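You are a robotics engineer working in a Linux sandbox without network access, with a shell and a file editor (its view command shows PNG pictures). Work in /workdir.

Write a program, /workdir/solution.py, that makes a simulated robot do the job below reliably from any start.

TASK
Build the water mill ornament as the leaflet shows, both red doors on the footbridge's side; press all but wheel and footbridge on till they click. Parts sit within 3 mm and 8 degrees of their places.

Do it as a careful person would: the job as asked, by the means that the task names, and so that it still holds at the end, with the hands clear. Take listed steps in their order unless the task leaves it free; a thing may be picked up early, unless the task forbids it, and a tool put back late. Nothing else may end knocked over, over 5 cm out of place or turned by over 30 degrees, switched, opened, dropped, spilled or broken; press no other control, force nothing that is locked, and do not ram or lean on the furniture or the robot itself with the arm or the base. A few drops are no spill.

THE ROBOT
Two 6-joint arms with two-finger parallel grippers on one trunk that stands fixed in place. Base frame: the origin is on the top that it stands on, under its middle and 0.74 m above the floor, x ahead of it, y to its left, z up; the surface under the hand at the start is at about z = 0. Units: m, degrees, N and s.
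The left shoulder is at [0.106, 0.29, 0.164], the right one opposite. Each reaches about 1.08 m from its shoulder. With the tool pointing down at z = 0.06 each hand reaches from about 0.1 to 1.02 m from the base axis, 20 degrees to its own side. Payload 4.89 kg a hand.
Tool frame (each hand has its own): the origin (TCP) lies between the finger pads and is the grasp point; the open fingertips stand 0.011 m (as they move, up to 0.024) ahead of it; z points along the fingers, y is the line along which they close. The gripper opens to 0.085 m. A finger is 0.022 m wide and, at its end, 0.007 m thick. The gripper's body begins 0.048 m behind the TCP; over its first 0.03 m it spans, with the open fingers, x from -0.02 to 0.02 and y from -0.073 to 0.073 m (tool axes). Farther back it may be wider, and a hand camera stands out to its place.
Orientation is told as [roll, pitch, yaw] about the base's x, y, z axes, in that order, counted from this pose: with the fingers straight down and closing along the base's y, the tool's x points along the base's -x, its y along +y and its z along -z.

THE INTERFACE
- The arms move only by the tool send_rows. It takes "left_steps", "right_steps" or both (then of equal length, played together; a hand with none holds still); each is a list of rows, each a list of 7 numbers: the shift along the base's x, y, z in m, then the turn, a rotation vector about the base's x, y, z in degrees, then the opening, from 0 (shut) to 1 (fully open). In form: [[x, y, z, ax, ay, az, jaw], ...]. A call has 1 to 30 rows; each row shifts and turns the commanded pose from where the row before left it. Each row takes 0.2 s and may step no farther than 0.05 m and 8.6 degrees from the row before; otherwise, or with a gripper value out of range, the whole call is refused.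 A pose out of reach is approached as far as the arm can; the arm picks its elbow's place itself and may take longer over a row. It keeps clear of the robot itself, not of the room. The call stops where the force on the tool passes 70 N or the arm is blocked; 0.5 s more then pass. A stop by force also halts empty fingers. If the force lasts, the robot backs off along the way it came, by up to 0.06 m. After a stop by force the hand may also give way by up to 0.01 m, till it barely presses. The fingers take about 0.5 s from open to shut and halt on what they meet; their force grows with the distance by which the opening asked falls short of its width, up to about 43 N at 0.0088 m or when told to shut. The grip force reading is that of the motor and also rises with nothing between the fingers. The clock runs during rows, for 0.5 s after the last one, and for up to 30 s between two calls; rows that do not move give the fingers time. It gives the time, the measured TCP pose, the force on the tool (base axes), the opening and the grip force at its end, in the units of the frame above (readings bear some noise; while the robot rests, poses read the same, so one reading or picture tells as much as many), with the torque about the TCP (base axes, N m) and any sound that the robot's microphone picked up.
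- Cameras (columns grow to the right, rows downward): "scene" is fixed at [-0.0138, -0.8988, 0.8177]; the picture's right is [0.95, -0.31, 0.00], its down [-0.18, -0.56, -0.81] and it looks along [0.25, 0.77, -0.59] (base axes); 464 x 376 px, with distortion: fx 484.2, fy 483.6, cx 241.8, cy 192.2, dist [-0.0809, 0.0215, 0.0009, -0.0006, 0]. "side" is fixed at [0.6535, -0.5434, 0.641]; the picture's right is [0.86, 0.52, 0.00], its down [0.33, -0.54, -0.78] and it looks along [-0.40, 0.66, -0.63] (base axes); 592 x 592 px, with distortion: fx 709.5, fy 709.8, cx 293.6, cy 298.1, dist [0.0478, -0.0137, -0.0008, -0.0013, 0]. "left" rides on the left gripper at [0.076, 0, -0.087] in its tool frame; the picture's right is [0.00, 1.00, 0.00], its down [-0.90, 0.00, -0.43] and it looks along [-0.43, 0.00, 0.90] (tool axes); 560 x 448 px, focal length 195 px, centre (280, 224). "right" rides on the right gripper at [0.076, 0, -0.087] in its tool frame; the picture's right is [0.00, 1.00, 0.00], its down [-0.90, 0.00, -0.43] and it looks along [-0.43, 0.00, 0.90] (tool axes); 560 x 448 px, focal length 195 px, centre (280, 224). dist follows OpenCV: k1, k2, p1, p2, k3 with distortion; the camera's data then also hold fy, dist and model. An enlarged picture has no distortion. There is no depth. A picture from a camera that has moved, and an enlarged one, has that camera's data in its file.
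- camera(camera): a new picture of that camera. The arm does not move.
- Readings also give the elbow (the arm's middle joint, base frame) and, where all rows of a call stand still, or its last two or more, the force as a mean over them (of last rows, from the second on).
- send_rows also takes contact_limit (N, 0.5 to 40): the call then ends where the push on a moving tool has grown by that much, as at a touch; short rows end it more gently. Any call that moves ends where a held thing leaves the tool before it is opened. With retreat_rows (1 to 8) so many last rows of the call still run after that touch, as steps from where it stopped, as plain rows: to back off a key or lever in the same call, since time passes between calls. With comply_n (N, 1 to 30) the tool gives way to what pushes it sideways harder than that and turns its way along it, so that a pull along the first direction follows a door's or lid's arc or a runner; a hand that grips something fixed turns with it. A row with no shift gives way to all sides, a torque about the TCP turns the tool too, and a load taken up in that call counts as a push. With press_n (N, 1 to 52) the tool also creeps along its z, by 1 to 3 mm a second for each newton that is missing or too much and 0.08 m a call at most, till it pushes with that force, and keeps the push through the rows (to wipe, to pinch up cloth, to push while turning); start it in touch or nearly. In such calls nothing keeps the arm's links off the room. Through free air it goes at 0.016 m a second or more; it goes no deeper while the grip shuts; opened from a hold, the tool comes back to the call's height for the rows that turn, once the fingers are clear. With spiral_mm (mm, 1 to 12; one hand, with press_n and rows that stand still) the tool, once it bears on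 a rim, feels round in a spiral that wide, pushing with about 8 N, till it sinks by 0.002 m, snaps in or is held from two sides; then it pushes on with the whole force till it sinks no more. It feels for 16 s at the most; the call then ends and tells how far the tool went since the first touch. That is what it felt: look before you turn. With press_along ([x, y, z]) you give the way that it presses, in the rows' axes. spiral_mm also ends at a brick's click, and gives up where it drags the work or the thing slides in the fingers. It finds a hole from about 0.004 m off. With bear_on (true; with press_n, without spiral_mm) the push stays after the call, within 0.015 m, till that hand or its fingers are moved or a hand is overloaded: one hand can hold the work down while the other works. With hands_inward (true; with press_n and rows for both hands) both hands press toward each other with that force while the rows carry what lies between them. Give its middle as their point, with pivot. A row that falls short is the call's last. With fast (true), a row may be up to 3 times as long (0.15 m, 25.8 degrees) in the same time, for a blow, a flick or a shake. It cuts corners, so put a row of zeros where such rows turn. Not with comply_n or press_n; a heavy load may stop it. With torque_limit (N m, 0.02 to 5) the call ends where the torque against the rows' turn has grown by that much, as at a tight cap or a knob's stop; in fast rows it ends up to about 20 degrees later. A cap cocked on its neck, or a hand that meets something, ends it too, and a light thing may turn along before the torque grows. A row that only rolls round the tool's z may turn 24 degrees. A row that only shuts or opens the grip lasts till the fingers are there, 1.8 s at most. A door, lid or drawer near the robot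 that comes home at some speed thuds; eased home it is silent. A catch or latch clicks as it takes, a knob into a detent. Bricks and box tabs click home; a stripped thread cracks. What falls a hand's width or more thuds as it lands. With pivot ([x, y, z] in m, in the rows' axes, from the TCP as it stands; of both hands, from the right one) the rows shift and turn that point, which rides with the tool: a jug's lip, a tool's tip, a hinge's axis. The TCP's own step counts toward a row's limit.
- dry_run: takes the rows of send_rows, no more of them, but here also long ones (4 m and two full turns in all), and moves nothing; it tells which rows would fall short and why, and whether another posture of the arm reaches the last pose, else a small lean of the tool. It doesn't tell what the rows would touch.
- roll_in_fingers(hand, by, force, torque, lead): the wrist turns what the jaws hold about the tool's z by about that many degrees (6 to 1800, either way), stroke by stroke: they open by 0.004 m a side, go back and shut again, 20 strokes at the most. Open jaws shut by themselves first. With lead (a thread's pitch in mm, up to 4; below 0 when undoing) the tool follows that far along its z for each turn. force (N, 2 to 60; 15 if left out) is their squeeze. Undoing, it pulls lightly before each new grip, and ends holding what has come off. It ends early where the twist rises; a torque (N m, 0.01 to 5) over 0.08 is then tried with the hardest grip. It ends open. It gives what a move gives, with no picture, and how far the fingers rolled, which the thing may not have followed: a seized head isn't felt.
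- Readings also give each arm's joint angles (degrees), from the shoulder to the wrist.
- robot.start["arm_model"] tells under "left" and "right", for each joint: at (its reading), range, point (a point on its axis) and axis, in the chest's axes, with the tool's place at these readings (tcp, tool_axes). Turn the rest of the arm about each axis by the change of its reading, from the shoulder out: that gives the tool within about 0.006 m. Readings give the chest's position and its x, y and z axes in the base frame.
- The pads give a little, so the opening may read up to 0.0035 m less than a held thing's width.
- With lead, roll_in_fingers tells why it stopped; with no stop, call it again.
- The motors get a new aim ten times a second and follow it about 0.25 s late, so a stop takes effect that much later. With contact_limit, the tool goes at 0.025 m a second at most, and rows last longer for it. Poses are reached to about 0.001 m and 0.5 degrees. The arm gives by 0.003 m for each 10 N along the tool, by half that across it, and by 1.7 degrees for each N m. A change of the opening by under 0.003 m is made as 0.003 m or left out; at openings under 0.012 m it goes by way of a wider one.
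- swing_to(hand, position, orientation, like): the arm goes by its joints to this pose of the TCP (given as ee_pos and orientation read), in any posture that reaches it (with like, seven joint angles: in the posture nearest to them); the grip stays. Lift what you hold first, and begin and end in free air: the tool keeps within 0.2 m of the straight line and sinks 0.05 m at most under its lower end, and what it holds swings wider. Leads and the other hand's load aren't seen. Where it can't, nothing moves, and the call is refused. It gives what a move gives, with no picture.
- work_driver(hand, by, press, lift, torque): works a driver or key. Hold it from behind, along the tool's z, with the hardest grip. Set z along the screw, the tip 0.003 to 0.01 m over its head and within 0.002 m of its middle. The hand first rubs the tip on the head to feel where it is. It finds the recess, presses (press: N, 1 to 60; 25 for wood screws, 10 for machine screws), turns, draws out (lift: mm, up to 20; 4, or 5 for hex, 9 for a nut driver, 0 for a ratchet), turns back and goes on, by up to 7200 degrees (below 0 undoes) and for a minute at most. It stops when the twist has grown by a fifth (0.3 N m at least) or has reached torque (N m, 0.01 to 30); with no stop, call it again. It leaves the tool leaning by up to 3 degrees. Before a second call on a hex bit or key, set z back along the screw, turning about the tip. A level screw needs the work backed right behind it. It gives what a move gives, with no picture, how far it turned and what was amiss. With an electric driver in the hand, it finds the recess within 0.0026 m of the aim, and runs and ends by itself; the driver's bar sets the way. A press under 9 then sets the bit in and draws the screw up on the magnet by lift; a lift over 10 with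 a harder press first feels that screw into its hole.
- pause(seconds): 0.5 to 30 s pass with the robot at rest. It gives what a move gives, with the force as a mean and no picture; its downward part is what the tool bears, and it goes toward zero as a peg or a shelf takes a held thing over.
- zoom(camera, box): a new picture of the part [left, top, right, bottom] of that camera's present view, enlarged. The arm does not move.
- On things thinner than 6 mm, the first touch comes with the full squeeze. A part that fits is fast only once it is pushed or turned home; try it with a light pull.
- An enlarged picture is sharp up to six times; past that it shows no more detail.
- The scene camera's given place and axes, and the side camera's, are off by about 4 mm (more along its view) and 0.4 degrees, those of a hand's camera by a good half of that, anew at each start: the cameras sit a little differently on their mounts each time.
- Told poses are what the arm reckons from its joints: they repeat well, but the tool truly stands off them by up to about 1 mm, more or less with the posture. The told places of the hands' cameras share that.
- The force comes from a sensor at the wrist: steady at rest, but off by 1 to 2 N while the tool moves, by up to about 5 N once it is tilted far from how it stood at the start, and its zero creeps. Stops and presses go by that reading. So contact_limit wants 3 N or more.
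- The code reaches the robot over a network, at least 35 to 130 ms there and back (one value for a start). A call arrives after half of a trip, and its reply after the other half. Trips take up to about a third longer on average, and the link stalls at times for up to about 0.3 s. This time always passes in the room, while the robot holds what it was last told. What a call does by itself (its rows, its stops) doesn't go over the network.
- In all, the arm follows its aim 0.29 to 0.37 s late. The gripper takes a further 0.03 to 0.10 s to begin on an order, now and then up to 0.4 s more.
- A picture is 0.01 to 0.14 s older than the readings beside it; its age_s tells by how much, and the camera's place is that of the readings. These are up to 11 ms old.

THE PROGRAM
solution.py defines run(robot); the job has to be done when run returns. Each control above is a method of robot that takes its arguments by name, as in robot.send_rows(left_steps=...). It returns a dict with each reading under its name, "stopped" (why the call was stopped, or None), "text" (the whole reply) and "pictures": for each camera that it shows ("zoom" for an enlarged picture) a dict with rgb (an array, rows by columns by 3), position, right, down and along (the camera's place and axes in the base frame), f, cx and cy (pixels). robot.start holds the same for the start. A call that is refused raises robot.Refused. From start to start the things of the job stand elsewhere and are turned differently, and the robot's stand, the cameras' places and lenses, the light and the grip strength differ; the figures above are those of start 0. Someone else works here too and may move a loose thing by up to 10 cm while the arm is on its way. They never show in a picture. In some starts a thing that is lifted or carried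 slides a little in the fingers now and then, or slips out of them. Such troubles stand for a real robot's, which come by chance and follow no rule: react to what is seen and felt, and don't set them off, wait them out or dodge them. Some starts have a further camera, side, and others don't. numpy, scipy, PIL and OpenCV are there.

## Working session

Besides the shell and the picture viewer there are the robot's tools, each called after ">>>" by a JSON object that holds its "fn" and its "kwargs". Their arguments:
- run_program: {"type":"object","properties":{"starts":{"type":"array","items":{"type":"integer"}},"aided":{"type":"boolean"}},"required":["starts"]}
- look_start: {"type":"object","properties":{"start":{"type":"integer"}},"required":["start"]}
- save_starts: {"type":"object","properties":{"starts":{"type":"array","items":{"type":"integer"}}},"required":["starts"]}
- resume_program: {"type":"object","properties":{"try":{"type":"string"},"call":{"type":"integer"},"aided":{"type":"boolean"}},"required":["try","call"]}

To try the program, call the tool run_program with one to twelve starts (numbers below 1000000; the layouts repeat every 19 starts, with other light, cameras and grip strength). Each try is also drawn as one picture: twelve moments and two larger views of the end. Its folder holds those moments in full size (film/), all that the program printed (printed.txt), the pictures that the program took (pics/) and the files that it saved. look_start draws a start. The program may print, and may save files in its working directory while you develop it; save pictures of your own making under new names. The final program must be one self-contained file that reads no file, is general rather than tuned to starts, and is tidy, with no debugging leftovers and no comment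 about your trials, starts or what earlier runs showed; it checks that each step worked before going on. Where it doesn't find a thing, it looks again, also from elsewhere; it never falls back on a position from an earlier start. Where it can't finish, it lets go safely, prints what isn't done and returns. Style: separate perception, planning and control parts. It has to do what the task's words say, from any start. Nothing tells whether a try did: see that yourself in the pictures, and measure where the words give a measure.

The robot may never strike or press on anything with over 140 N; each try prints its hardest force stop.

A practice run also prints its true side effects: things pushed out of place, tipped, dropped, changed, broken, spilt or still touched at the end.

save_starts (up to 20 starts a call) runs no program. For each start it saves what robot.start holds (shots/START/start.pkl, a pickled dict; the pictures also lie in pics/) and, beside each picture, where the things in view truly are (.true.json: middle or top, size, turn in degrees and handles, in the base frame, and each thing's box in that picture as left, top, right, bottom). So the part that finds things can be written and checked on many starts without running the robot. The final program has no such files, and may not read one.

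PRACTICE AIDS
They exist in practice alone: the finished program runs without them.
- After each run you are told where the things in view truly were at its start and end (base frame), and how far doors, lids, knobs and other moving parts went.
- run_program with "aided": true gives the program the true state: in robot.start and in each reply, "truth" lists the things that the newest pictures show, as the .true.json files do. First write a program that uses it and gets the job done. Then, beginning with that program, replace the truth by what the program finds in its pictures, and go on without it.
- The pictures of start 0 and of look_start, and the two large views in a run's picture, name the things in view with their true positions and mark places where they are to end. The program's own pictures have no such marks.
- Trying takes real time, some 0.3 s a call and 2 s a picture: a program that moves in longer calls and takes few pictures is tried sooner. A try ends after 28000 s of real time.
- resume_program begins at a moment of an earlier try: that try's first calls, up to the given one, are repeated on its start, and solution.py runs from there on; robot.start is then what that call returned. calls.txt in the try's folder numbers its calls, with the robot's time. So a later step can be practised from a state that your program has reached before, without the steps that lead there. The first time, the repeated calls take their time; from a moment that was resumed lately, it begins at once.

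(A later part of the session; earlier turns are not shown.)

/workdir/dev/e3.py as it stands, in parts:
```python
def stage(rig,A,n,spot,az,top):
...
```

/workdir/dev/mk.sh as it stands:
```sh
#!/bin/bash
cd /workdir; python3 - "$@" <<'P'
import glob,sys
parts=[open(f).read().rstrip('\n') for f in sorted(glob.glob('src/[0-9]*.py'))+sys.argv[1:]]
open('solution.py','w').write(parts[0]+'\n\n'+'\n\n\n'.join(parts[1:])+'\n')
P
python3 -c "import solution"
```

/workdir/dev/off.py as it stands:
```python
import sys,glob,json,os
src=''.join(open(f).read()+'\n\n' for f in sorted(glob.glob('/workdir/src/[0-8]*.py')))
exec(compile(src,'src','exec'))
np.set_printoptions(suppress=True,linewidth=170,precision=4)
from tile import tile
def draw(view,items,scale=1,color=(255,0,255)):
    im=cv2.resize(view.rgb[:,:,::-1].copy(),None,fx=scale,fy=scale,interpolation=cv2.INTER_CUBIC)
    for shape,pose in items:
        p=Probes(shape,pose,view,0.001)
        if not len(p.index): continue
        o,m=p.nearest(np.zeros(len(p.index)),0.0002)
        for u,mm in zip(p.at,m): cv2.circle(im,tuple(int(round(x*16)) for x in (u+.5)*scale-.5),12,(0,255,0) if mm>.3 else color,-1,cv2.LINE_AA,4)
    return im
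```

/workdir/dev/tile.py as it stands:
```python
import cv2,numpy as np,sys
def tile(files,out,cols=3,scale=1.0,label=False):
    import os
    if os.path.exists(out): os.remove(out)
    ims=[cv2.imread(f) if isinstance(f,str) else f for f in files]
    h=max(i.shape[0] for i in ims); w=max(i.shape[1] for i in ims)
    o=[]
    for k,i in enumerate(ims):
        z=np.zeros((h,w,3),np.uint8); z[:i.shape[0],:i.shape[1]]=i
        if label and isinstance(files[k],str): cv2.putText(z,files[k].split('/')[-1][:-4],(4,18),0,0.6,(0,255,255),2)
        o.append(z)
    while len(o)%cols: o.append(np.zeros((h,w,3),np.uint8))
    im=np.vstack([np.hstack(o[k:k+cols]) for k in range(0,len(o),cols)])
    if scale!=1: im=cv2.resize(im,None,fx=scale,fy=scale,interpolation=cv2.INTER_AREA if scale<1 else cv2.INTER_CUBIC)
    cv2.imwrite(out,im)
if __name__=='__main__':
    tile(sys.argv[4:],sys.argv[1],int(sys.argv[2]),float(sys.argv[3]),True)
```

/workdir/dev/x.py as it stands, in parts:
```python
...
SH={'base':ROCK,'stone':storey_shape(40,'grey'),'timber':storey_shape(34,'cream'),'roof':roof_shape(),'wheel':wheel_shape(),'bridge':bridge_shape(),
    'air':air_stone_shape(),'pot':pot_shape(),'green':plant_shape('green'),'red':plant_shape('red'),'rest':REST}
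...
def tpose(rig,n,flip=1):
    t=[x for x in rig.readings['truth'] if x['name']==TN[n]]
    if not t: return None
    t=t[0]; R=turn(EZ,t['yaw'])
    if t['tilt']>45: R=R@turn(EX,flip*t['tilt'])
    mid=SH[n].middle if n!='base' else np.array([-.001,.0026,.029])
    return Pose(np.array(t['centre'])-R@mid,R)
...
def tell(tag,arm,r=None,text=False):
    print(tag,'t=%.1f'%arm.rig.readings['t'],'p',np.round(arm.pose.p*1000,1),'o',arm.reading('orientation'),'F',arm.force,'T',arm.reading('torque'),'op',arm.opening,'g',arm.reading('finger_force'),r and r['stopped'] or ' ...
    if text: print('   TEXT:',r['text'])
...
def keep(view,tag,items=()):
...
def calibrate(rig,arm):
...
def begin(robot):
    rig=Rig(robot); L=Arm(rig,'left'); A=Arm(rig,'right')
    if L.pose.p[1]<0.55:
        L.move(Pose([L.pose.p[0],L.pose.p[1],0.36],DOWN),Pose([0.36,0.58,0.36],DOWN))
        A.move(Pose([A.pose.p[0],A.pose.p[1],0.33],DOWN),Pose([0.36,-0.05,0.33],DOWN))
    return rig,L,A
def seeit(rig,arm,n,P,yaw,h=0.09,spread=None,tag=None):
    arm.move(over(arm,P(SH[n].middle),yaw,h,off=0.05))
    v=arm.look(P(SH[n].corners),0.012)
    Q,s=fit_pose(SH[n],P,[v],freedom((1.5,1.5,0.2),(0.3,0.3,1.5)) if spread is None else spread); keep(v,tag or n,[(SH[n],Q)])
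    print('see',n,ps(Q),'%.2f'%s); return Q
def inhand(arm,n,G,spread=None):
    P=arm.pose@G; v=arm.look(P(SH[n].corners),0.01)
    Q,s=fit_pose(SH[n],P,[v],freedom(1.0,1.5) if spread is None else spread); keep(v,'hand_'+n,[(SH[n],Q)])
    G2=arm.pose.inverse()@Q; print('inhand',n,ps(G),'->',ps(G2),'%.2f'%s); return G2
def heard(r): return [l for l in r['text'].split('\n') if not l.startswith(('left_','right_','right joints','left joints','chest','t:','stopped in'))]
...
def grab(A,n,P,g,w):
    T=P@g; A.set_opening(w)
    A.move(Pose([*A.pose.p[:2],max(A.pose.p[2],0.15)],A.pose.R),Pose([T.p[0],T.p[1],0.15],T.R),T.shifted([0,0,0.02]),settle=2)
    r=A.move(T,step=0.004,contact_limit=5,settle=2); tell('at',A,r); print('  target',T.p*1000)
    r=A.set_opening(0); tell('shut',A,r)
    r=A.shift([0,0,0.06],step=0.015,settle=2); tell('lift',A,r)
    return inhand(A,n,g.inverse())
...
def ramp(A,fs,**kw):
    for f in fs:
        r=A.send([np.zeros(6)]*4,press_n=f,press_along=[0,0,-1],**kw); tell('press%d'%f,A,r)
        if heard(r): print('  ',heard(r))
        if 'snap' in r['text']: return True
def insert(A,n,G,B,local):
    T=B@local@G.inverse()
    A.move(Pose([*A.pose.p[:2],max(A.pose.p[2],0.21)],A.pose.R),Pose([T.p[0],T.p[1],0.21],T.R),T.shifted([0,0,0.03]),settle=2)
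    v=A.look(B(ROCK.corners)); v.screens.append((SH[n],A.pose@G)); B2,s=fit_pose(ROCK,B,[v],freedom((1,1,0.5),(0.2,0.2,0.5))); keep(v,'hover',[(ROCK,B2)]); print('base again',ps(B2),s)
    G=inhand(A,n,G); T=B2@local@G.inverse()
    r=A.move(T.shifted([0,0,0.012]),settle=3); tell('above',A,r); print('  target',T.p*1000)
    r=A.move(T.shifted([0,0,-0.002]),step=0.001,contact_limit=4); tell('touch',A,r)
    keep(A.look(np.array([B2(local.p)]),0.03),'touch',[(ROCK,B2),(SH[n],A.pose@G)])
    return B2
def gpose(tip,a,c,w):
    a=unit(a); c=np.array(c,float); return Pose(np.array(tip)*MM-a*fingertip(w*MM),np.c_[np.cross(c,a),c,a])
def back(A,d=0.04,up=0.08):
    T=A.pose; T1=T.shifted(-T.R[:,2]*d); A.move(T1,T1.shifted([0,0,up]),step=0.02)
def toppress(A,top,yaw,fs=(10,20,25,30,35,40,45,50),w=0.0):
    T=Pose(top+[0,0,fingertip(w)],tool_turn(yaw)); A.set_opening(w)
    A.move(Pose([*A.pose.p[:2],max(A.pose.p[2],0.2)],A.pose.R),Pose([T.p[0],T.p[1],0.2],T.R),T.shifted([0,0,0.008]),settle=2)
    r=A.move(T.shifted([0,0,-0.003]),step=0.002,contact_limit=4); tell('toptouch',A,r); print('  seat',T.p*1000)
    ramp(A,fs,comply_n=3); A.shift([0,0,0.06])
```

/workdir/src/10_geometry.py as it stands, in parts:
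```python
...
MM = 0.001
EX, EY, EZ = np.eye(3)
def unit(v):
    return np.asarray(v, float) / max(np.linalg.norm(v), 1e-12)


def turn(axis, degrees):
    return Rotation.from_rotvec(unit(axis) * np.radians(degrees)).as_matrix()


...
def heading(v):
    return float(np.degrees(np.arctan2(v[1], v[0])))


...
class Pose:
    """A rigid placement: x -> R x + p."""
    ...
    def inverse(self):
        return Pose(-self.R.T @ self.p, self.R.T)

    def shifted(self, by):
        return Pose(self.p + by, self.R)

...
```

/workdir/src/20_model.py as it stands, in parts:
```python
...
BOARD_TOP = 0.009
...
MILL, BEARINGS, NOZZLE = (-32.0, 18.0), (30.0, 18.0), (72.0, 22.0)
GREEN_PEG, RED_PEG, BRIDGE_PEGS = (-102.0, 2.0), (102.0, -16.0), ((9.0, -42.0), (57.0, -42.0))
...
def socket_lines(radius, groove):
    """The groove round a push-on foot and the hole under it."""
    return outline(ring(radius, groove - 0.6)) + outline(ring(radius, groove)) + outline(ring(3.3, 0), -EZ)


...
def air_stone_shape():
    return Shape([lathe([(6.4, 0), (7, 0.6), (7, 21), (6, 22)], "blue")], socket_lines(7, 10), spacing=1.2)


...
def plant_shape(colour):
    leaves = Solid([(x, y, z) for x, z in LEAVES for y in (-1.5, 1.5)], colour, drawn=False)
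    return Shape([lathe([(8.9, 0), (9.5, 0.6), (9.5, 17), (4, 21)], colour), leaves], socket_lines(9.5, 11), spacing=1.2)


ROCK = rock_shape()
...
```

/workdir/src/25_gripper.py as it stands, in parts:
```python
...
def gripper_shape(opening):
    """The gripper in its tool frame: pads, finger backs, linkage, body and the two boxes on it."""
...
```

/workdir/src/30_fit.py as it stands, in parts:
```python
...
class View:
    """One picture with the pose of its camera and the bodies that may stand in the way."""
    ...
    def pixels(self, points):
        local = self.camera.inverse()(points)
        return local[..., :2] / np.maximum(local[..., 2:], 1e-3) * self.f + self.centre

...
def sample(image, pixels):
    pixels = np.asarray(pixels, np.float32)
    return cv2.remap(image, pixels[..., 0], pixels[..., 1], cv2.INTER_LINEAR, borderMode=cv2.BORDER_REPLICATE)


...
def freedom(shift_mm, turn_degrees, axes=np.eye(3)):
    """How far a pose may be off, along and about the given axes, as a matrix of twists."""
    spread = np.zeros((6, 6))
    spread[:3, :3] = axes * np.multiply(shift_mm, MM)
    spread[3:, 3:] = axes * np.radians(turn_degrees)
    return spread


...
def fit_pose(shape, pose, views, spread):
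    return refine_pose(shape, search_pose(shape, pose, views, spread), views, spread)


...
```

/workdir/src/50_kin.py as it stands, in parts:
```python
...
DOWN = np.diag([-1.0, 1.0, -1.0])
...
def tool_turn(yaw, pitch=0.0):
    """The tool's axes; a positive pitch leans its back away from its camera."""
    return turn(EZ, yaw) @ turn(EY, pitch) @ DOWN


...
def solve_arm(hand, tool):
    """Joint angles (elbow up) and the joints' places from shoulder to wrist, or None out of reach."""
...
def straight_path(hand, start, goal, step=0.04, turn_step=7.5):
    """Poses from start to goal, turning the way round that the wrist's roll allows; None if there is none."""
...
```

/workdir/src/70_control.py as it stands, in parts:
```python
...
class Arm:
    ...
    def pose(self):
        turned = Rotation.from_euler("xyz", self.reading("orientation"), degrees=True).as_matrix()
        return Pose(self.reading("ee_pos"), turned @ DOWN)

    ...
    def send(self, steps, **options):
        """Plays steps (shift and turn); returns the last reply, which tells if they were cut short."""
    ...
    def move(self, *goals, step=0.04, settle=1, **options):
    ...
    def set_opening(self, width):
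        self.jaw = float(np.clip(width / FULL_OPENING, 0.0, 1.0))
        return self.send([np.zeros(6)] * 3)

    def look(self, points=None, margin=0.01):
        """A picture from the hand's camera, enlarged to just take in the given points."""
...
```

View /workdir/view/a.png

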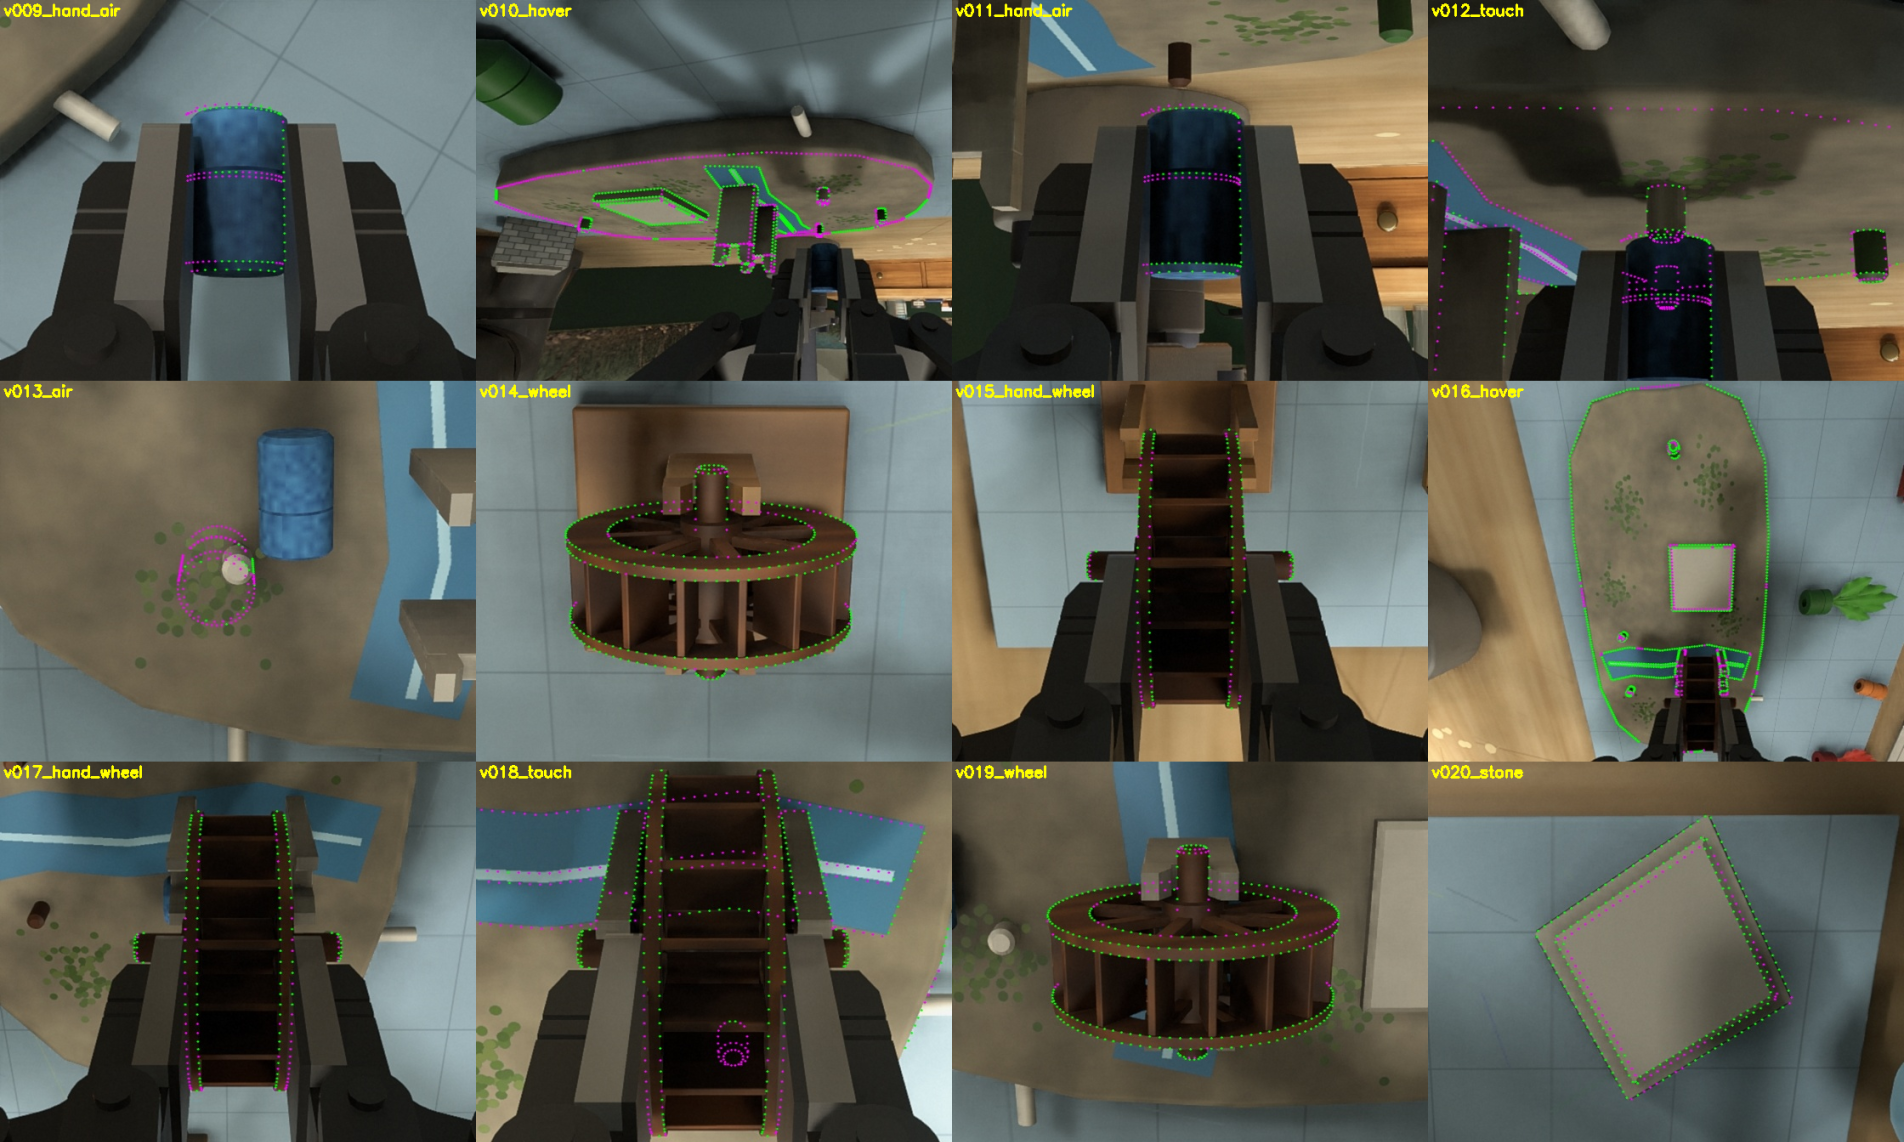

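```bash
cd /workdir; cat >> dev/off.py <<'P'
import pickle
def load(f):
    d=pickle.load(open(glob.glob(f)[0],'rb')); v=View(d,Pose(*d['cam'])); v.tool=Pose(*d['tool']); return v
def ps(P): return '[%s] rpy %s'%(' '.join('%.2f'%x for x in P.p*1000),' '.join('%.2f'%x for x in Rotation.from_matrix(P.R).as_euler('xyz',degrees=True)))
def PP(p,rpy): return Pose(np.array(p)*MM,Rotation.from_euler('xyz',rpy,degrees=True).as_matrix())
def unroll(v,P,r,L,name):
    # picture resampled on the plane through the axis that faces the camera, and on the near mantle line
    e=P.inverse()(v.camera.p); u=unit(e*[1,1,0]); w=np.cross(EZ,u)
    z=np.arange(-3,L+3,0.04); s=np.arange(-r-2,r+2,0.04)
    Z,S=np.meshgrid(z,s); H=np.sqrt(np.maximum(r*r-S*S,0))
    pts=P((Z[...,None]*EZ+S[...,None]*w+H[...,None]*u)*MM)
    im=sample(v.rgb,v.pixels(pts))[:,:,::-1].copy(); im=np.clip(im*1.5,0,255).astype(np.uint8)
    for k in range(-2,int(L)+3):
        x=int((k+3)/0.04); cv2.line(im,(x,0),(x,14 if k%5 else 30),(0,255,255),1)
        cv2.line(im,(x,im.shape[0]//2-4),(x,im.shape[0]//2+4),(0,255,255),1)
    for k in (-r,r): y=int((k+r+2)/0.04); cv2.line(im,(0,y),(60,y),(0,255,255),1); cv2.line(im,(im.shape[1]-60,y),(im.shape[1],y),(0,255,255),1)
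    return im
P
cd dev; cat > m6.py <<'P'
from off import *
A=air_stone_shape(); Gs=plant_shape('green')
ims=[]
for f,S,P,r,L in (('../runs/008_start18/v008*pkl',A,PP([321.58,-79.37,15.87],[-90.36,-0.99,-179.92]),7,22),('../runs/009_start18/v008*pkl',A,PP([322.49,-69.76,15.84],[-90.13,-0.05,-148.26]),7,22),
   ('../runs/008_start18/v017*pkl',Gs,PP([333.45,30.24,20.19],[97.63,-0.42,0.47]),9.5,22),('../runs/008_start18/v014*pkl',Gs,PP([318.50,12.10,19.65],[97.09,-0.56,90.88]),9.5,22)):
    ims.append(unroll(load(f),P,r,L,''))
tile(ims,'../view/a.png',2)
P
python3 m6.py; sed -n '92,100p' ../runs/009_start18/calls.txt; python3 - <<'P'
from off import *
for p,yaw in(([.2347,.1971,.1878],3.4),([.1645,.228,.15],121.5),([.1645,.228,.15],-58.5)):
    a,pl=solve_arm('right',Pose(p,tool_turn(yaw))); print(a); print(pl)
P
```

```text
92 164.9 s send_rows
93 165.0 s zoom
94 166.6 s send_rows
95 167.7 s send_rows
96 168.6 s send_rows
97 169.5 s send_rows
98 171.2 s send_rows
99 173.1 s send_rows
100 173.2 s zoom
[ 62.1334  21.6894  87.5407 109.2301  90.      58.7334]
[[-0.062  -0.3555  0.164 ]
 [ 0.0114 -0.2166  0.5589]
 [ 0.1334 -0.2811  0.5589]
 [ 0.3002  0.0493  0.4298]
 [ 0.188   0.1087  0.4298]
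 [ 0.2347  0.1971  0.4298]]
[ 69.0592  25.4734  87.9269 113.4003  90.     -52.4408]
[[-0.0689 -0.3707  0.164 ]
 [-0.0036 -0.2     0.5477]
 [ 0.1253 -0.2493  0.5477]
 [ 0.2474  0.0892  0.392 ]
 [ 0.1288  0.1346  0.392 ]
 [ 0.1645  0.228   0.392 ]]
[ 69.0592  25.4734  87.9269 113.4003  90.     127.5592]
[[-0.0689 -0.3707  0.164 ]
 [-0.0036 -0.2     0.5477]
 [ 0.1253 -0.2493  0.5477]
 [ 0.2474  0.0892  0.392 ]
 [ 0.1288  0.1346  0.392 ]
 [ 0.1645  0.228   0.392 ]]
```

View /workdir/view/a.png

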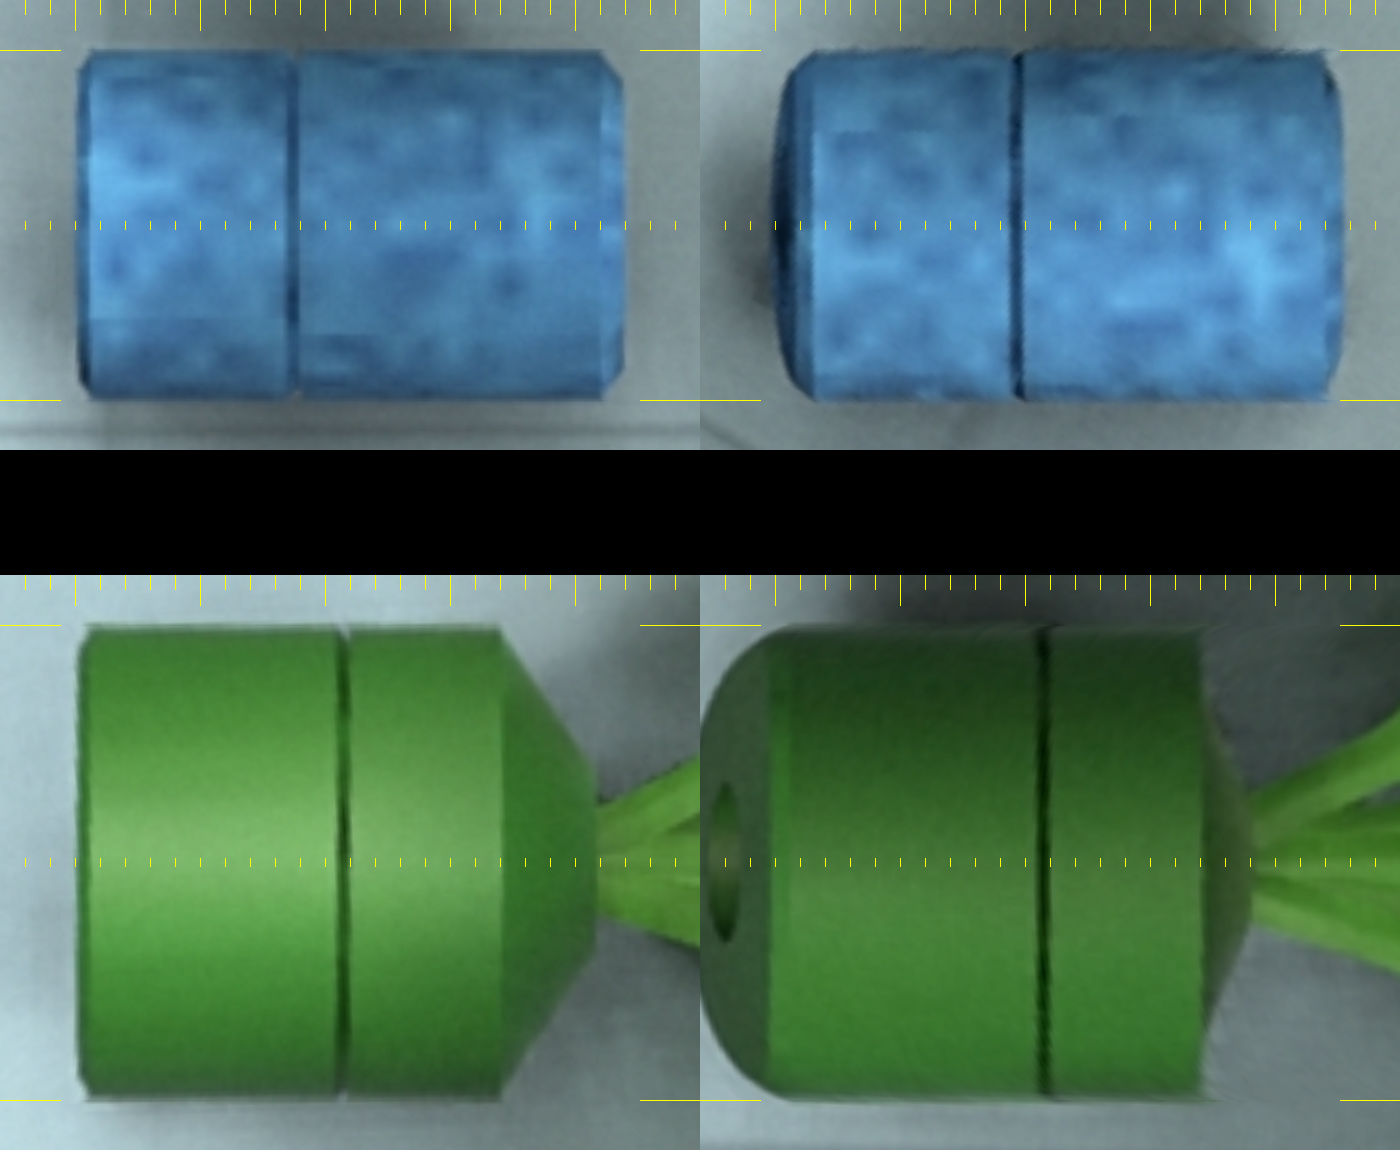

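```bash
cd /workdir; python3 - <<'P'
import pickle
s=pickle.load(open('shots/18/start.pkl','rb'))
for h in('right','left'):
    m=s['arm_model'][h]
    print(h,[ (j['range']) for j in (m['joints'] if 'joints' in m else m)])
P
python3 dev/tile.py view/a.png 3 1 runs/009_start18/film/0[5-7]*.png 2>&1 | tail -1; ls runs/009_start18/film
```

```text
00_0s.png
01_22s.png
02_48s.png
03_67s.png
04_88s.png
05_107s.png
06_133s.png
07_161s.png
08_191s.png
09_226s.png
10_285s.png
11_319s.pngTraceback (most recent call last):
  File "<stdin>", line 5, in <module>
TypeError: string indices must be integers, not 'str'
```

```bash
cd /workdir; python3 - <<'P'
import pickle
s=pickle.load(open('shots/18/start.pkl','rb'))
for h in('right','left'):
    m=s['arm_model'][h]
    print(h,{k:(v if k in('range','at') else '..') for k,v in m.items()})
P
cat > dev/e4.py <<'P'
def run(robot):
    rig,L,A=begin(robot)
    def dry(tag,arm,T):
        P=straight_path(arm.hand,arm.pose,T,0.02,7)
        if P is None: print(tag,'nopath'); return
        rows=[[float(x) for x in np.r_[b.p-a.p,Rotation.from_matrix(b.R@a.R.T).as_rotvec(degrees=True),1]] for a,b in zip(P,P[1:])][:30]
        r=robot.dry_run(**{arm.hand+'_steps':rows}); print(tag,len(rows),np.round(solve_arm(arm.hand,T)[0]),r['text'][:420].replace('\n',' | '))
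    A.move(Pose([0.3,0.1,0.2],DOWN))
    for p in ([0.19,0.229,0.12],[0.3,0.33,0.05],[0.4,0.35,0.05],[0.2,0.1,0.05],[0.1,0.0,0.05],[0.1,-0.2,0.05],[0.12,0.12,0.05]):
        dry(str(p),A,Pose(p,DOWN))
    for az in (0,60,120,180,240,300):
        dry('lean%d'%az,A,Pose([0.22,0.0,0.05],tool_turn(az,45)))
    r=A.move(Pose([0.19,0.229,0.12],DOWN)); print(r['text'])
P
bash dev/mk.sh dev/x.py dev/e4.py
```

```text
right {'at': [12.43, 2.82, 0.0, 89.72, 92.48, 90.08, 12.43], 'range': [[-170.0, 170.0], [-95.0, 112.0], [0.0, 0.0], [2.0, 164.0], [-66.0, 273.0], [-170.0, 170.0], [-175.0, 175.0]], 'point': '..', 'axis': '..', 'slides': '..', 'tcp': '..', 'tool_axes': '..'}
left {'at': [4.88, 3.63, 0.0, 85.27, 88.92, 89.97, 4.93], 'range': [[-170.0, 170.0], [-95.0, 112.0], [0.0, 0.0], [2.0, 164.0], [-66.0, 273.0], [-170.0, 170.0], [-175.0, 175.0]], 'point': '..', 'axis': '..', 'slides': '..', 'tcp': '..', 'tool_axes': '..'}
```

>>> {"fn": "run_program", "kwargs": {"starts": [18], "aided": true}}

```text
start 18: the program ran to its end; ended at 10 s after 16 calls; force stops 0; side effects: none; picture: runs/010_start18/film.png
truly, at the start (base frame, m): ornament rock base middle [0.22, -0.001, 0.038], turned -90.0 degrees; mill wheel middle [0.2, -0.2, 0.047], turned -90.0 degrees; footbridge middle [0.312, -0.216, 0.019], turned 2.0 degrees; air stone middle [0.317, -0.141, 0.016], turned 142.0 degrees; stone mill storey middle [0.164, 0.229, 0.032], turned -59.0 degrees; timbered mill storey middle [0.317, 0.204, 0.029], turned -62.0 degrees; mill roof middle [0.397, 0.109, 0.03], turned 3.0 degrees; chimney pot middle [0.393, -0.066, 0.016], turned -113.0 degrees; green plastic plant middle [0.357, 0.013, 0.015], turned 92.0 degrees; red plastic plant middle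 [0.398, -0.155, 0.015], turned 79.0 degrees; water mill leaflet middle [0.548, 0.013, 0.133], turned -91.0 degrees
truly, at the end (base frame, m): ornament rock base middle [0.22, -0.001, 0.038], turned -90.0 degrees; mill wheel middle [0.2, -0.2, 0.047], turned -90.0 degrees; footbridge middle [0.312, -0.216, 0.019], turned 2.0 degrees; air stone middle [0.317, -0.141, 0.016], turned 142.0 degrees; stone mill storey middle [0.164, 0.229, 0.032], turned -59.0 degrees; timbered mill storey middle [0.317, 0.204, 0.029], turned -62.0 degrees; mill roof middle [0.397, 0.109, 0.03], turned 3.0 degrees; chimney pot middle [0.393, -0.066, 0.016], turned -113.0 degrees; green plastic plant middle [0.357, 0.013, 0.015], turned 92.0 degrees; red plastic plant middle [0.398, -0.155, 0.015], turned 79.0 degrees; blue project board middle [0.27, 0.0, 0.005], turned -90.0 degrees; orange towel middle [0.339, 0.469, 0.022], its own corners [[0.429, 0.48, 0.003], [0.346, 0.569, 0.003], [0.255, 0.58, 0.022], [0.258, 0.341, 0.005]], 30% lying open; water mill leaflet middle [0.548, 0.013, 0.133], turned -91.0 degrees; wooden wheel rest middle [0.2, -0.2, 0.031], turned -90.0 degrees
[0.19, 0.229, 0.12] 10 [ 67.  28.  89. 117.  90.  67.] right hand would fall short: row 7, 8, 9, 10 (row 7: the arm would meet the other arm; short by 0.01 m and 0.0 degrees; no clear posture reaches the last pose from here)
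[0.3, 0.33, 0.05] 14 [ 62.  48.  65. 113.  90.  62.] right hand would fall short: row 9, 10, 11, 12, 13, 14 (row 9: the arm would meet the other arm; short by 0.018 m and 0.0 degrees; no clear posture reaches the last pose from here; it does with the tool turned by [0.0, 30.0, 0.0] degrees about the base axes)
[0.4, 0.35, 0.05] 16 [ 57.  56.  49. 106.  90.  57.] every row is in reach
[0.2, 0.1, 0.05] 9 [ 61.  19. 115. 134.  90.  61.] every row is in reach
[0.1, 0.0, 0.05] 14 [ 66.   6. 133. 139.  90.  66.] every row is in reach
[0.1, -0.2, 0.05] nopath
[0.12, 0.12, 0.05] 12 [ 69.  20. 114. 134.  90.  69.] every row is in reach
lean0 10 [ 37.  22. 112.  96.  65.  28.] every row is in reach
lean60 15 [54. 31. 96. 82. 94. -4.] every row is in reach
lean120 24 [ 69.  26. 107. 101. 123. -41.] every row is in reach
lean180 30 [  73.   22.  137.  175.  133. -113.] every row is in reach
lean240 24 [ 46.  27. 155. 226.  80. 170.] every row is in reach
lean300 15 [ 26.  10. 145. 151.  45.  85.] every row is in reach
t: 10.3
left_ee_pos: [0.3606, 0.577, 0.3595]
left_orientation: [0.5, 0.2, -0.5]
left_contact_force: [4.6, -12.4, -0.5]
left_torque: [0.51, 0.1, -0.27]
left_opening: 0.0836
left_finger_force: 0.0
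left_joint angles: [-50.5, -24.6, 0.0, 107.2, 82.8, 90.5, -51.0]
left_elbow: [-0.047, 0.279, 0.5501]
right_ee_pos: [0.2297, 0.1832, 0.149]
right_orientation: [0.0, 0.0, 0.0]
right_contact_force: [-0.5, 0.1, -0.4]
right_torque: [-0.01, -0.09, 0.0]
right_opening: 0.0852
right_finger_force: 0.0
right_joint angles: [61.9, 21.8, 0.0, 93.5, 115.4, 90.0, 61.9]
right_elbow: [0.128, -0.2779, 0.559]
right hand out of reach, approached as far as the arm can: row 4 (row 4: the arm would meet the other arm; short by 0.03 m and 0.0 degrees)
right joints allow a turn about the tool's z of: [20.0, 0.0]
chest position: [-0.0, 0.0001, 0.164]
chest axes: [[1.0, 0.0, -0.0001], [0.0, 1.0, 0.0001], [0.0001, -0.0001, 1.0]]
```

```bash
cd /workdir; cat runs/010_start18/printed.txt | cut -c1-520
```

```text
[0.19, 0.229, 0.12] 10 [ 67.  28.  89. 117.  90.  67.] right hand would fall short: row 7, 8, 9, 10 (row 7: the arm would meet the other arm; short by 0.01 m and 0.0 degrees; no clear posture reaches the last pose from here)
[0.3, 0.33, 0.05] 14 [ 62.  48.  65. 113.  90.  62.] right hand would fall short: row 9, 10, 11, 12, 13, 14 (row 9: the arm would meet the other arm; short by 0.018 m and 0.0 degrees; no clear posture reaches the last pose from here; it does with the tool turned by [0.0, 30.0, 0.0] degrees about the base axes)
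[0.4, 0.35, 0.05] 16 [ 57.  56.  49. 106.  90.  57.] every row is in reach
[0.2, 0.1, 0.05] 9 [ 61.  19. 115. 134.  90.  61.] every row is in reach
[0.1, 0.0, 0.05] 14 [ 66.   6. 133. 139.  90.  66.] every row is in reach
[0.1, -0.2, 0.05] nopath
[0.12, 0.12, 0.05] 12 [ 69.  20. 114. 134.  90.  69.] every row is in reach
lean0 10 [ 37.  22. 112.  96.  65.  28.] every row is in reach
lean60 15 [54. 31. 96. 82. 94. -4.] every row is in reach
lean120 24 [ 69.  26. 107. 101. 123. -41.] every row is in reach
lean180 30 [  73.   22.  137.  175.  133. -113.] every row is in reach
lean240 24 [ 46.  27. 155. 226.  80. 170.] every row is in reach
lean300 15 [ 26.  10. 145. 151.  45.  85.] every row is in reach
t: 10.3
left_ee_pos: [0.3606, 0.577, 0.3595]
left_orientation: [0.5, 0.2, -0.5]
left_contact_force: [4.6, -12.4, -0.5]
left_torque: [0.51, 0.1, -0.27]
left_opening: 0.0836
left_finger_force: 0.0
left_joint angles: [-50.5, -24.6, 0.0, 107.2, 82.8, 90.5, -51.0]
left_elbow: [-0.047, 0.279, 0.5501]
right_ee_pos: [0.2297, 0.1832, 0.149]
right_orientation: [0.0, 0.0, 0.0]
right_contact_force: [-0.5, 0.1, -0.4]
right_torque: [-0.01, -0.09, 0.0]
right_opening: 0.0852
right_finger_force: 0.0
right_joint angles: [61.9, 21.8, 0.0, 93.5, 115.4, 90.0, 61.9]
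right_elbow: [0.128, -0.2779, 0.559]
right hand out of reach, approached as far as the arm can: row 4 (row 4: the arm would meet the other arm; short by 0.03 m and 0.0 degrees)
right joints allow a turn about the tool's z of: [20.0, 0.0]
chest position: [-0.0, 0.0001, 0.164]
chest axes: [[1.0, 0.0, -0.0001], [0.0, 1.0, 0.0001], [0.0001, -0.0001, 1.0]]
```

```bash
cd /workdir; python3 - <<'P'
import re
s=open('src/20_model.py').read()
s=s.replace("groove - 0.6","groove - 0.5").replace("[(6.4, 0), (7, 0.6), (7, 21), (6, 22)], \"blue\")], socket_lines(7, 10)","[(6.5, 0), (7, 0.5), (7, 21), (6, 22)], \"blue\")], socket_lines(7, 9)")
s=s.replace("[(8.9, 0), (9.5, 0.6), (9.5, 17), (4, 21)]","[(9, 0), (9.5, 0.5), (9.5, 17), (3, 21)]")
open('src/20_model.py','w').write(s)
s=open('dev/x.py').read()
s=s.replace("""    if L.pose.p[1]<0.55:
        L.move(Pose([L.pose.p[0],L.pose.p[1],0.36],DOWN),Pose([0.36,0.58,0.36],DOWN))""","""    if L.pose.p[2]<0.5:
        r=L.move(Pose([0.42,0.31,0.6],DOWN)); tell('park',L,r); print(heard(r))""")
s=s.replace("Q,s=fit_pose(SH[n],P,[v],freedom(1.0,1.5) if spread is None else spread); keep(v,'hand_'+n","v.screens.append((gripper_shape(round(arm.opening-0.002,4)),arm.pose)); Q,s=fit_pose(SH[n],P,[v],freedom((0.5,0.1,0.5),(0.1,0.8,0.1),arm.pose.R) if spread is None else spread); keep(v,'hand_'+n")
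s=s.replace("""    keep(A.look(np.array([B2(local.p)]),0.03),'touch',[(ROCK,B2),(SH[n],A.pose@G)])
    return B2""","""    keep(A.look(np.array([B2(local.p)]),0.03),'touch',[(ROCK,B2),(SH[n],A.pose@G)])
    if A.pose.p[2]-T.p[2]>0.003:
        r=A.send([np.zeros(6)]*3,press_n=10,press_along=[0,0,-1],spiral_mm=3); tell('spiral',A,r); print(heard(r))
    return B2""").replace("def insert(A,n,G,B,local):","def insert(A,n,G,B,local,err=(0,0,0)):").replace("G=inhand(A,n,G); T=B2@local@G.inverse()","G=inhand(A,n,G); T=(B2@local@G.inverse()).shifted(err)")
open('dev/x.py','w').write(s)
s=open('dev/e3.py').read()
s=s[:s.index('def run')]+'''def run(robot):
    rig,L,A=begin(robot)
    B=calibrate(rig,A)
    G,up=stage(rig,A,'air',[0.325,-0.07],-60,1)
    local=Pose([NOZZLE[0]*MM,NOZZLE[1]*MM,0.018],turn(EZ,80-heading(up)))
    B=insert(A,'air',G,B,local,[0.002,0.001,0])
    ok=ramp(A,(8,12,16,20,25),comply_n=3)
    A.set_opening(0.022); back(A)
    P=seeit(rig,A,'air',B@local,0,spread=freedom(1.5,2)); print('rel',ps(B.inverse()@P))
    if not ok: toppress(A,(B@local)([0,0,0.022]),0)
    G,up=stage(rig,A,'green',[0.34,0.04],-75,1)
    local=Pose([GREEN_PEG[0]*MM,GREEN_PEG[1]*MM,0.018],turn(EZ,90-heading(up)))
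    B=insert(A,'green',G,B,local)
    ok=ramp(A,(8,12,16,20,25,30,35),comply_n=3)
    A.set_opening(0.028); back(A)
    P=seeit(rig,A,'green',B@local,0,h=0.13,spread=freedom(1.5,2)); print('rel',ps(B.inverse()@P))
    G,up=stage(rig,A,'red',[0.34,-0.02],-75,1)
    goal=Pose([0.335,-0.03,BOARD_TOP],turn(EZ,90-heading(up))); T=goal@G.inverse()
    A.move(Pose([T.p[0],T.p[1],0.12],T.R),T.shifted([0,0,0.006]),settle=2)
    r=A.move(T.shifted([0,0,-0.004]),step=0.001,contact_limit=3); tell('stand',A,r); print(T.p)
    A.set_opening(0.028); back(A,0.06)
    P=seeit(rig,A,'red',goal,0,h=0.13)
    local=Pose([RED_PEG[0]*MM,RED_PEG[1]*MM,0.018])
    G=grab(A,'red',P,gpose((0,0,10),-EZ,EY,19),0.034)
    B=insert(A,'red',G,B,local)
    ok=ramp(A,(8,12,16,20,25,30,35),comply_n=3)
    A.set_opening(0.03); back(A)
    P=seeit(rig,A,'red',B@local,0,h=0.13,spread=freedom(1.5,2)); print('rel',ps(B.inverse()@P))
    A.set_opening(0.085); A.move(Pose([0.3,-0.15,0.24],DOWN)); A.look(); P=seeit(rig,A,'bridge',tpose(rig,'bridge'),0)
    G=grab(A,'bridge',P,gpose((0,0,2),-EZ,EY,26),0.04)
    local=Pose([0.033,-0.042,0.018],turn(EZ,180)); B=insert(A,'bridge',G,B,local)
    A.set_opening(0.034); back(A)
    P=seeit(rig,A,'bridge',B@local,0,h=0.13,spread=freedom(1.5,2)); print('rel',ps(B.inverse()@P))
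'''
open('dev/e3.py','w').write(s)
P
bash dev/mk.sh dev/x.py dev/e3.py
```

```text
(no output)
```

>>> {"fn": "run_program", "kwargs": {"starts": [18], "aided": true}}

```text
start 18: the program ran to its end; ended at 363 s after 184 calls; force stops 0; side effects: none; picture: runs/011_start18/film.png
truly, at the start (base frame, m): ornament rock base middle [0.22, -0.001, 0.038], turned -90.0 degrees; mill wheel middle [0.2, -0.2, 0.047], turned -90.0 degrees; footbridge middle [0.312, -0.216, 0.019], turned 2.0 degrees; air stone middle [0.317, -0.141, 0.016], turned 142.0 degrees; stone mill storey middle [0.164, 0.229, 0.032], turned -59.0 degrees; timbered mill storey middle [0.317, 0.204, 0.029], turned -62.0 degrees; mill roof middle [0.397, 0.109, 0.03], turned 3.0 degrees; chimney pot middle [0.393, -0.066, 0.016], turned -113.0 degrees; green plastic plant middle [0.357, 0.013, 0.015], turned 92.0 degrees; red plastic plant middle [0.398, -0.155, 0.015], turned 79.0 degrees; water mill leaflet middle [0.548, 0.013, 0.133], turned -91.0 degrees
truly, at the end (base frame, m): ornament rock base middle [0.22, -0.003, 0.038], turned -89.0 degrees; mill wheel middle [0.2, -0.2, 0.047], turned -90.0 degrees; footbridge middle [0.27, -0.157, 0.019], turned 31.0 degrees; air stone middle [0.245, -0.076, 0.038], turned 5.0 degrees; stone mill storey middle [0.164, 0.229, 0.032], turned -58.0 degrees; timbered mill storey middle [0.317, 0.204, 0.029], turned -62.0 degrees; mill roof middle [0.397, 0.109, 0.03], turned 4.0 degrees; chimney pot middle [0.393, -0.065, 0.016], turned -113.0 degrees; green plastic plant middle [0.222, 0.098, 0.066], turned -106.0 degrees; red plastic plant middle [0.207, -0.107, 0.066], turned -98.0 degrees; blue project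 board middle [0.27, 0.0, 0.005], turned -90.0 degrees; wooden wheel rest middle [0.2, -0.2, 0.031], turned -90.0 degrees; water mill leaflet middle [0.548, 0.013, 0.133], turned -91.0 degrees
5504597699330422
inhand red [-0.23 -0.02 34.43] rpy 179.91 0.27 -179.98 -> [-0.26 0.04 34.36] rpy -179.97 1.00 -179.84 0.37
above t=310.2 p [ 206.6 -107.2   73.5] o [-0.2, 0.5, -89.4] F [-0.4  0.1 -0.6] T [-0.02, -0.08, 0.02] op 0.0188 g 38.0 
  target [ 206.7595 -106.5582   61.4986]
touch t=313.9 p [ 207.1 -107.1   62.3] o [-0.2, 0.5, -89.4] F [-0.6 -1.3  0.7] T [0.16, -0.09, 0.03] op 0.0188 g 37.2 stopped in row 16 (right hand): the force on the tool changed by as much as was asked; the commanded pose now lies on the row's line, as far along as the tool got
press8 t=315.5 p [ 207.4 -106.8   62. ] o [-0.1, 0.4, -89.4] F [-1.2 -1.8  8.4] T [0.09, -0.09, 0.02] op 0.0188 g 37.7 
press12 t=317.0 p [ 207.5 -106.7   62. ] o [-0.1, 0.4, -89.4] F [-2.9 -3.1 12. ] T [0.06, -0.08, 0.03] op 0.0188 g 38.4 
press16 t=318.5 p [ 207.4 -106.6   61.9] o [0.1, 0.4, -89.4] F [-1.5 -3.9 18.6] T [0.02, -0.11, -0.01] op 0.0188 g 38.3 
press20 t=320.0 p [ 207.4 -106.7   61.9] o [0.0, 0.6, -89.4] F [-1.5 -1.7 19.8] T [0.11, -0.09, 0.0] op 0.0188 g 37.7 
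press25 t=321.5 p [ 207.5 -106.7   61.8] o [0.0, 0.6, -89.4] F [-3.2 -2.3 24.9] T [0.09, -0.04, 0.0] op 0.0188 g 37.9 
press30 t=323.0 p [ 206.9 -106.8   60.8] o [0.2, 0.6, -89.3] F [-2.3 -2.9 26. ] T [0.02, -0.14, 0.02] op 0.0188 g 37.6 
   ['heard: snap']
see red [207.75 -107.09 24.29] rpy 0.21 -0.36 -90.40 0.42
rel [102.63 -14.89 15.16] rpy 0.41 0.03 -1.04
see bridge [311.87 -216.50 9.04] rpy 0.07 0.53 1.76 0.60
at t=341.9 p [ 312.3 -217.2   34.4] o [0.0, 0.6, 2.0] F [-1.  -0.4  0.4] T [0.06, -0.17, 0.0] op 0.04 g 0.0 
  target [ 312.1109 -216.5274   35.0795]
shut t=343.5 p [ 312.2 -217.2   34.5] o [0.0, 0.6, 2.0] F [-0.6 -0.5  0.5] T [0.05, -0.11, 0.01] op 0.026 g 37.9 
lift t=345.4 p [ 312.4 -217.2   94.5] o [0.0, 0.7, 2.0] F [-1.2 -0.7 -1.1] T [0.09, -0.19, -0.01] op 0.026 g 38.0 
inhand bridge [0.00 0.00 26.04] rpy 180.00 0.00 180.00 -> [-0.02 -0.02 25.93] rpy -179.97 0.99 -179.99 0.54
base again [221.61 -5.14 9.00] rpy -0.08 -0.46 -89.29 0.4259403992080876
inhand bridge [-0.02 -0.02 25.93] rpy -179.97 0.99 -179.99 -> [0.52 -0.05 25.76] rpy -179.98 3.85 179.89 0.02
above t=351.4 p [179.8 -35.6  65.1] o [0.0, 4.3, 90.6] F [-0.7 -0.5 -0.4] T [0.06, -0.1, 0.01] op 0.0 g 29.1 
  target [179.9916 -36.0578  52.9755]
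touch t=355.3 p [179.9 -35.4  51.5] o [0.0, 4.3, 90.6] F [-0.5 -0.6  0.2] T [0.08, -0.09, 0.0] op 0.0 g 28.3 
see bridge [179.77 -37.59 26.80] rpy 0.06 3.22 91.56 0.04
rel [32.07 -42.27 17.48] rpy -0.03 2.76 -179.15
```

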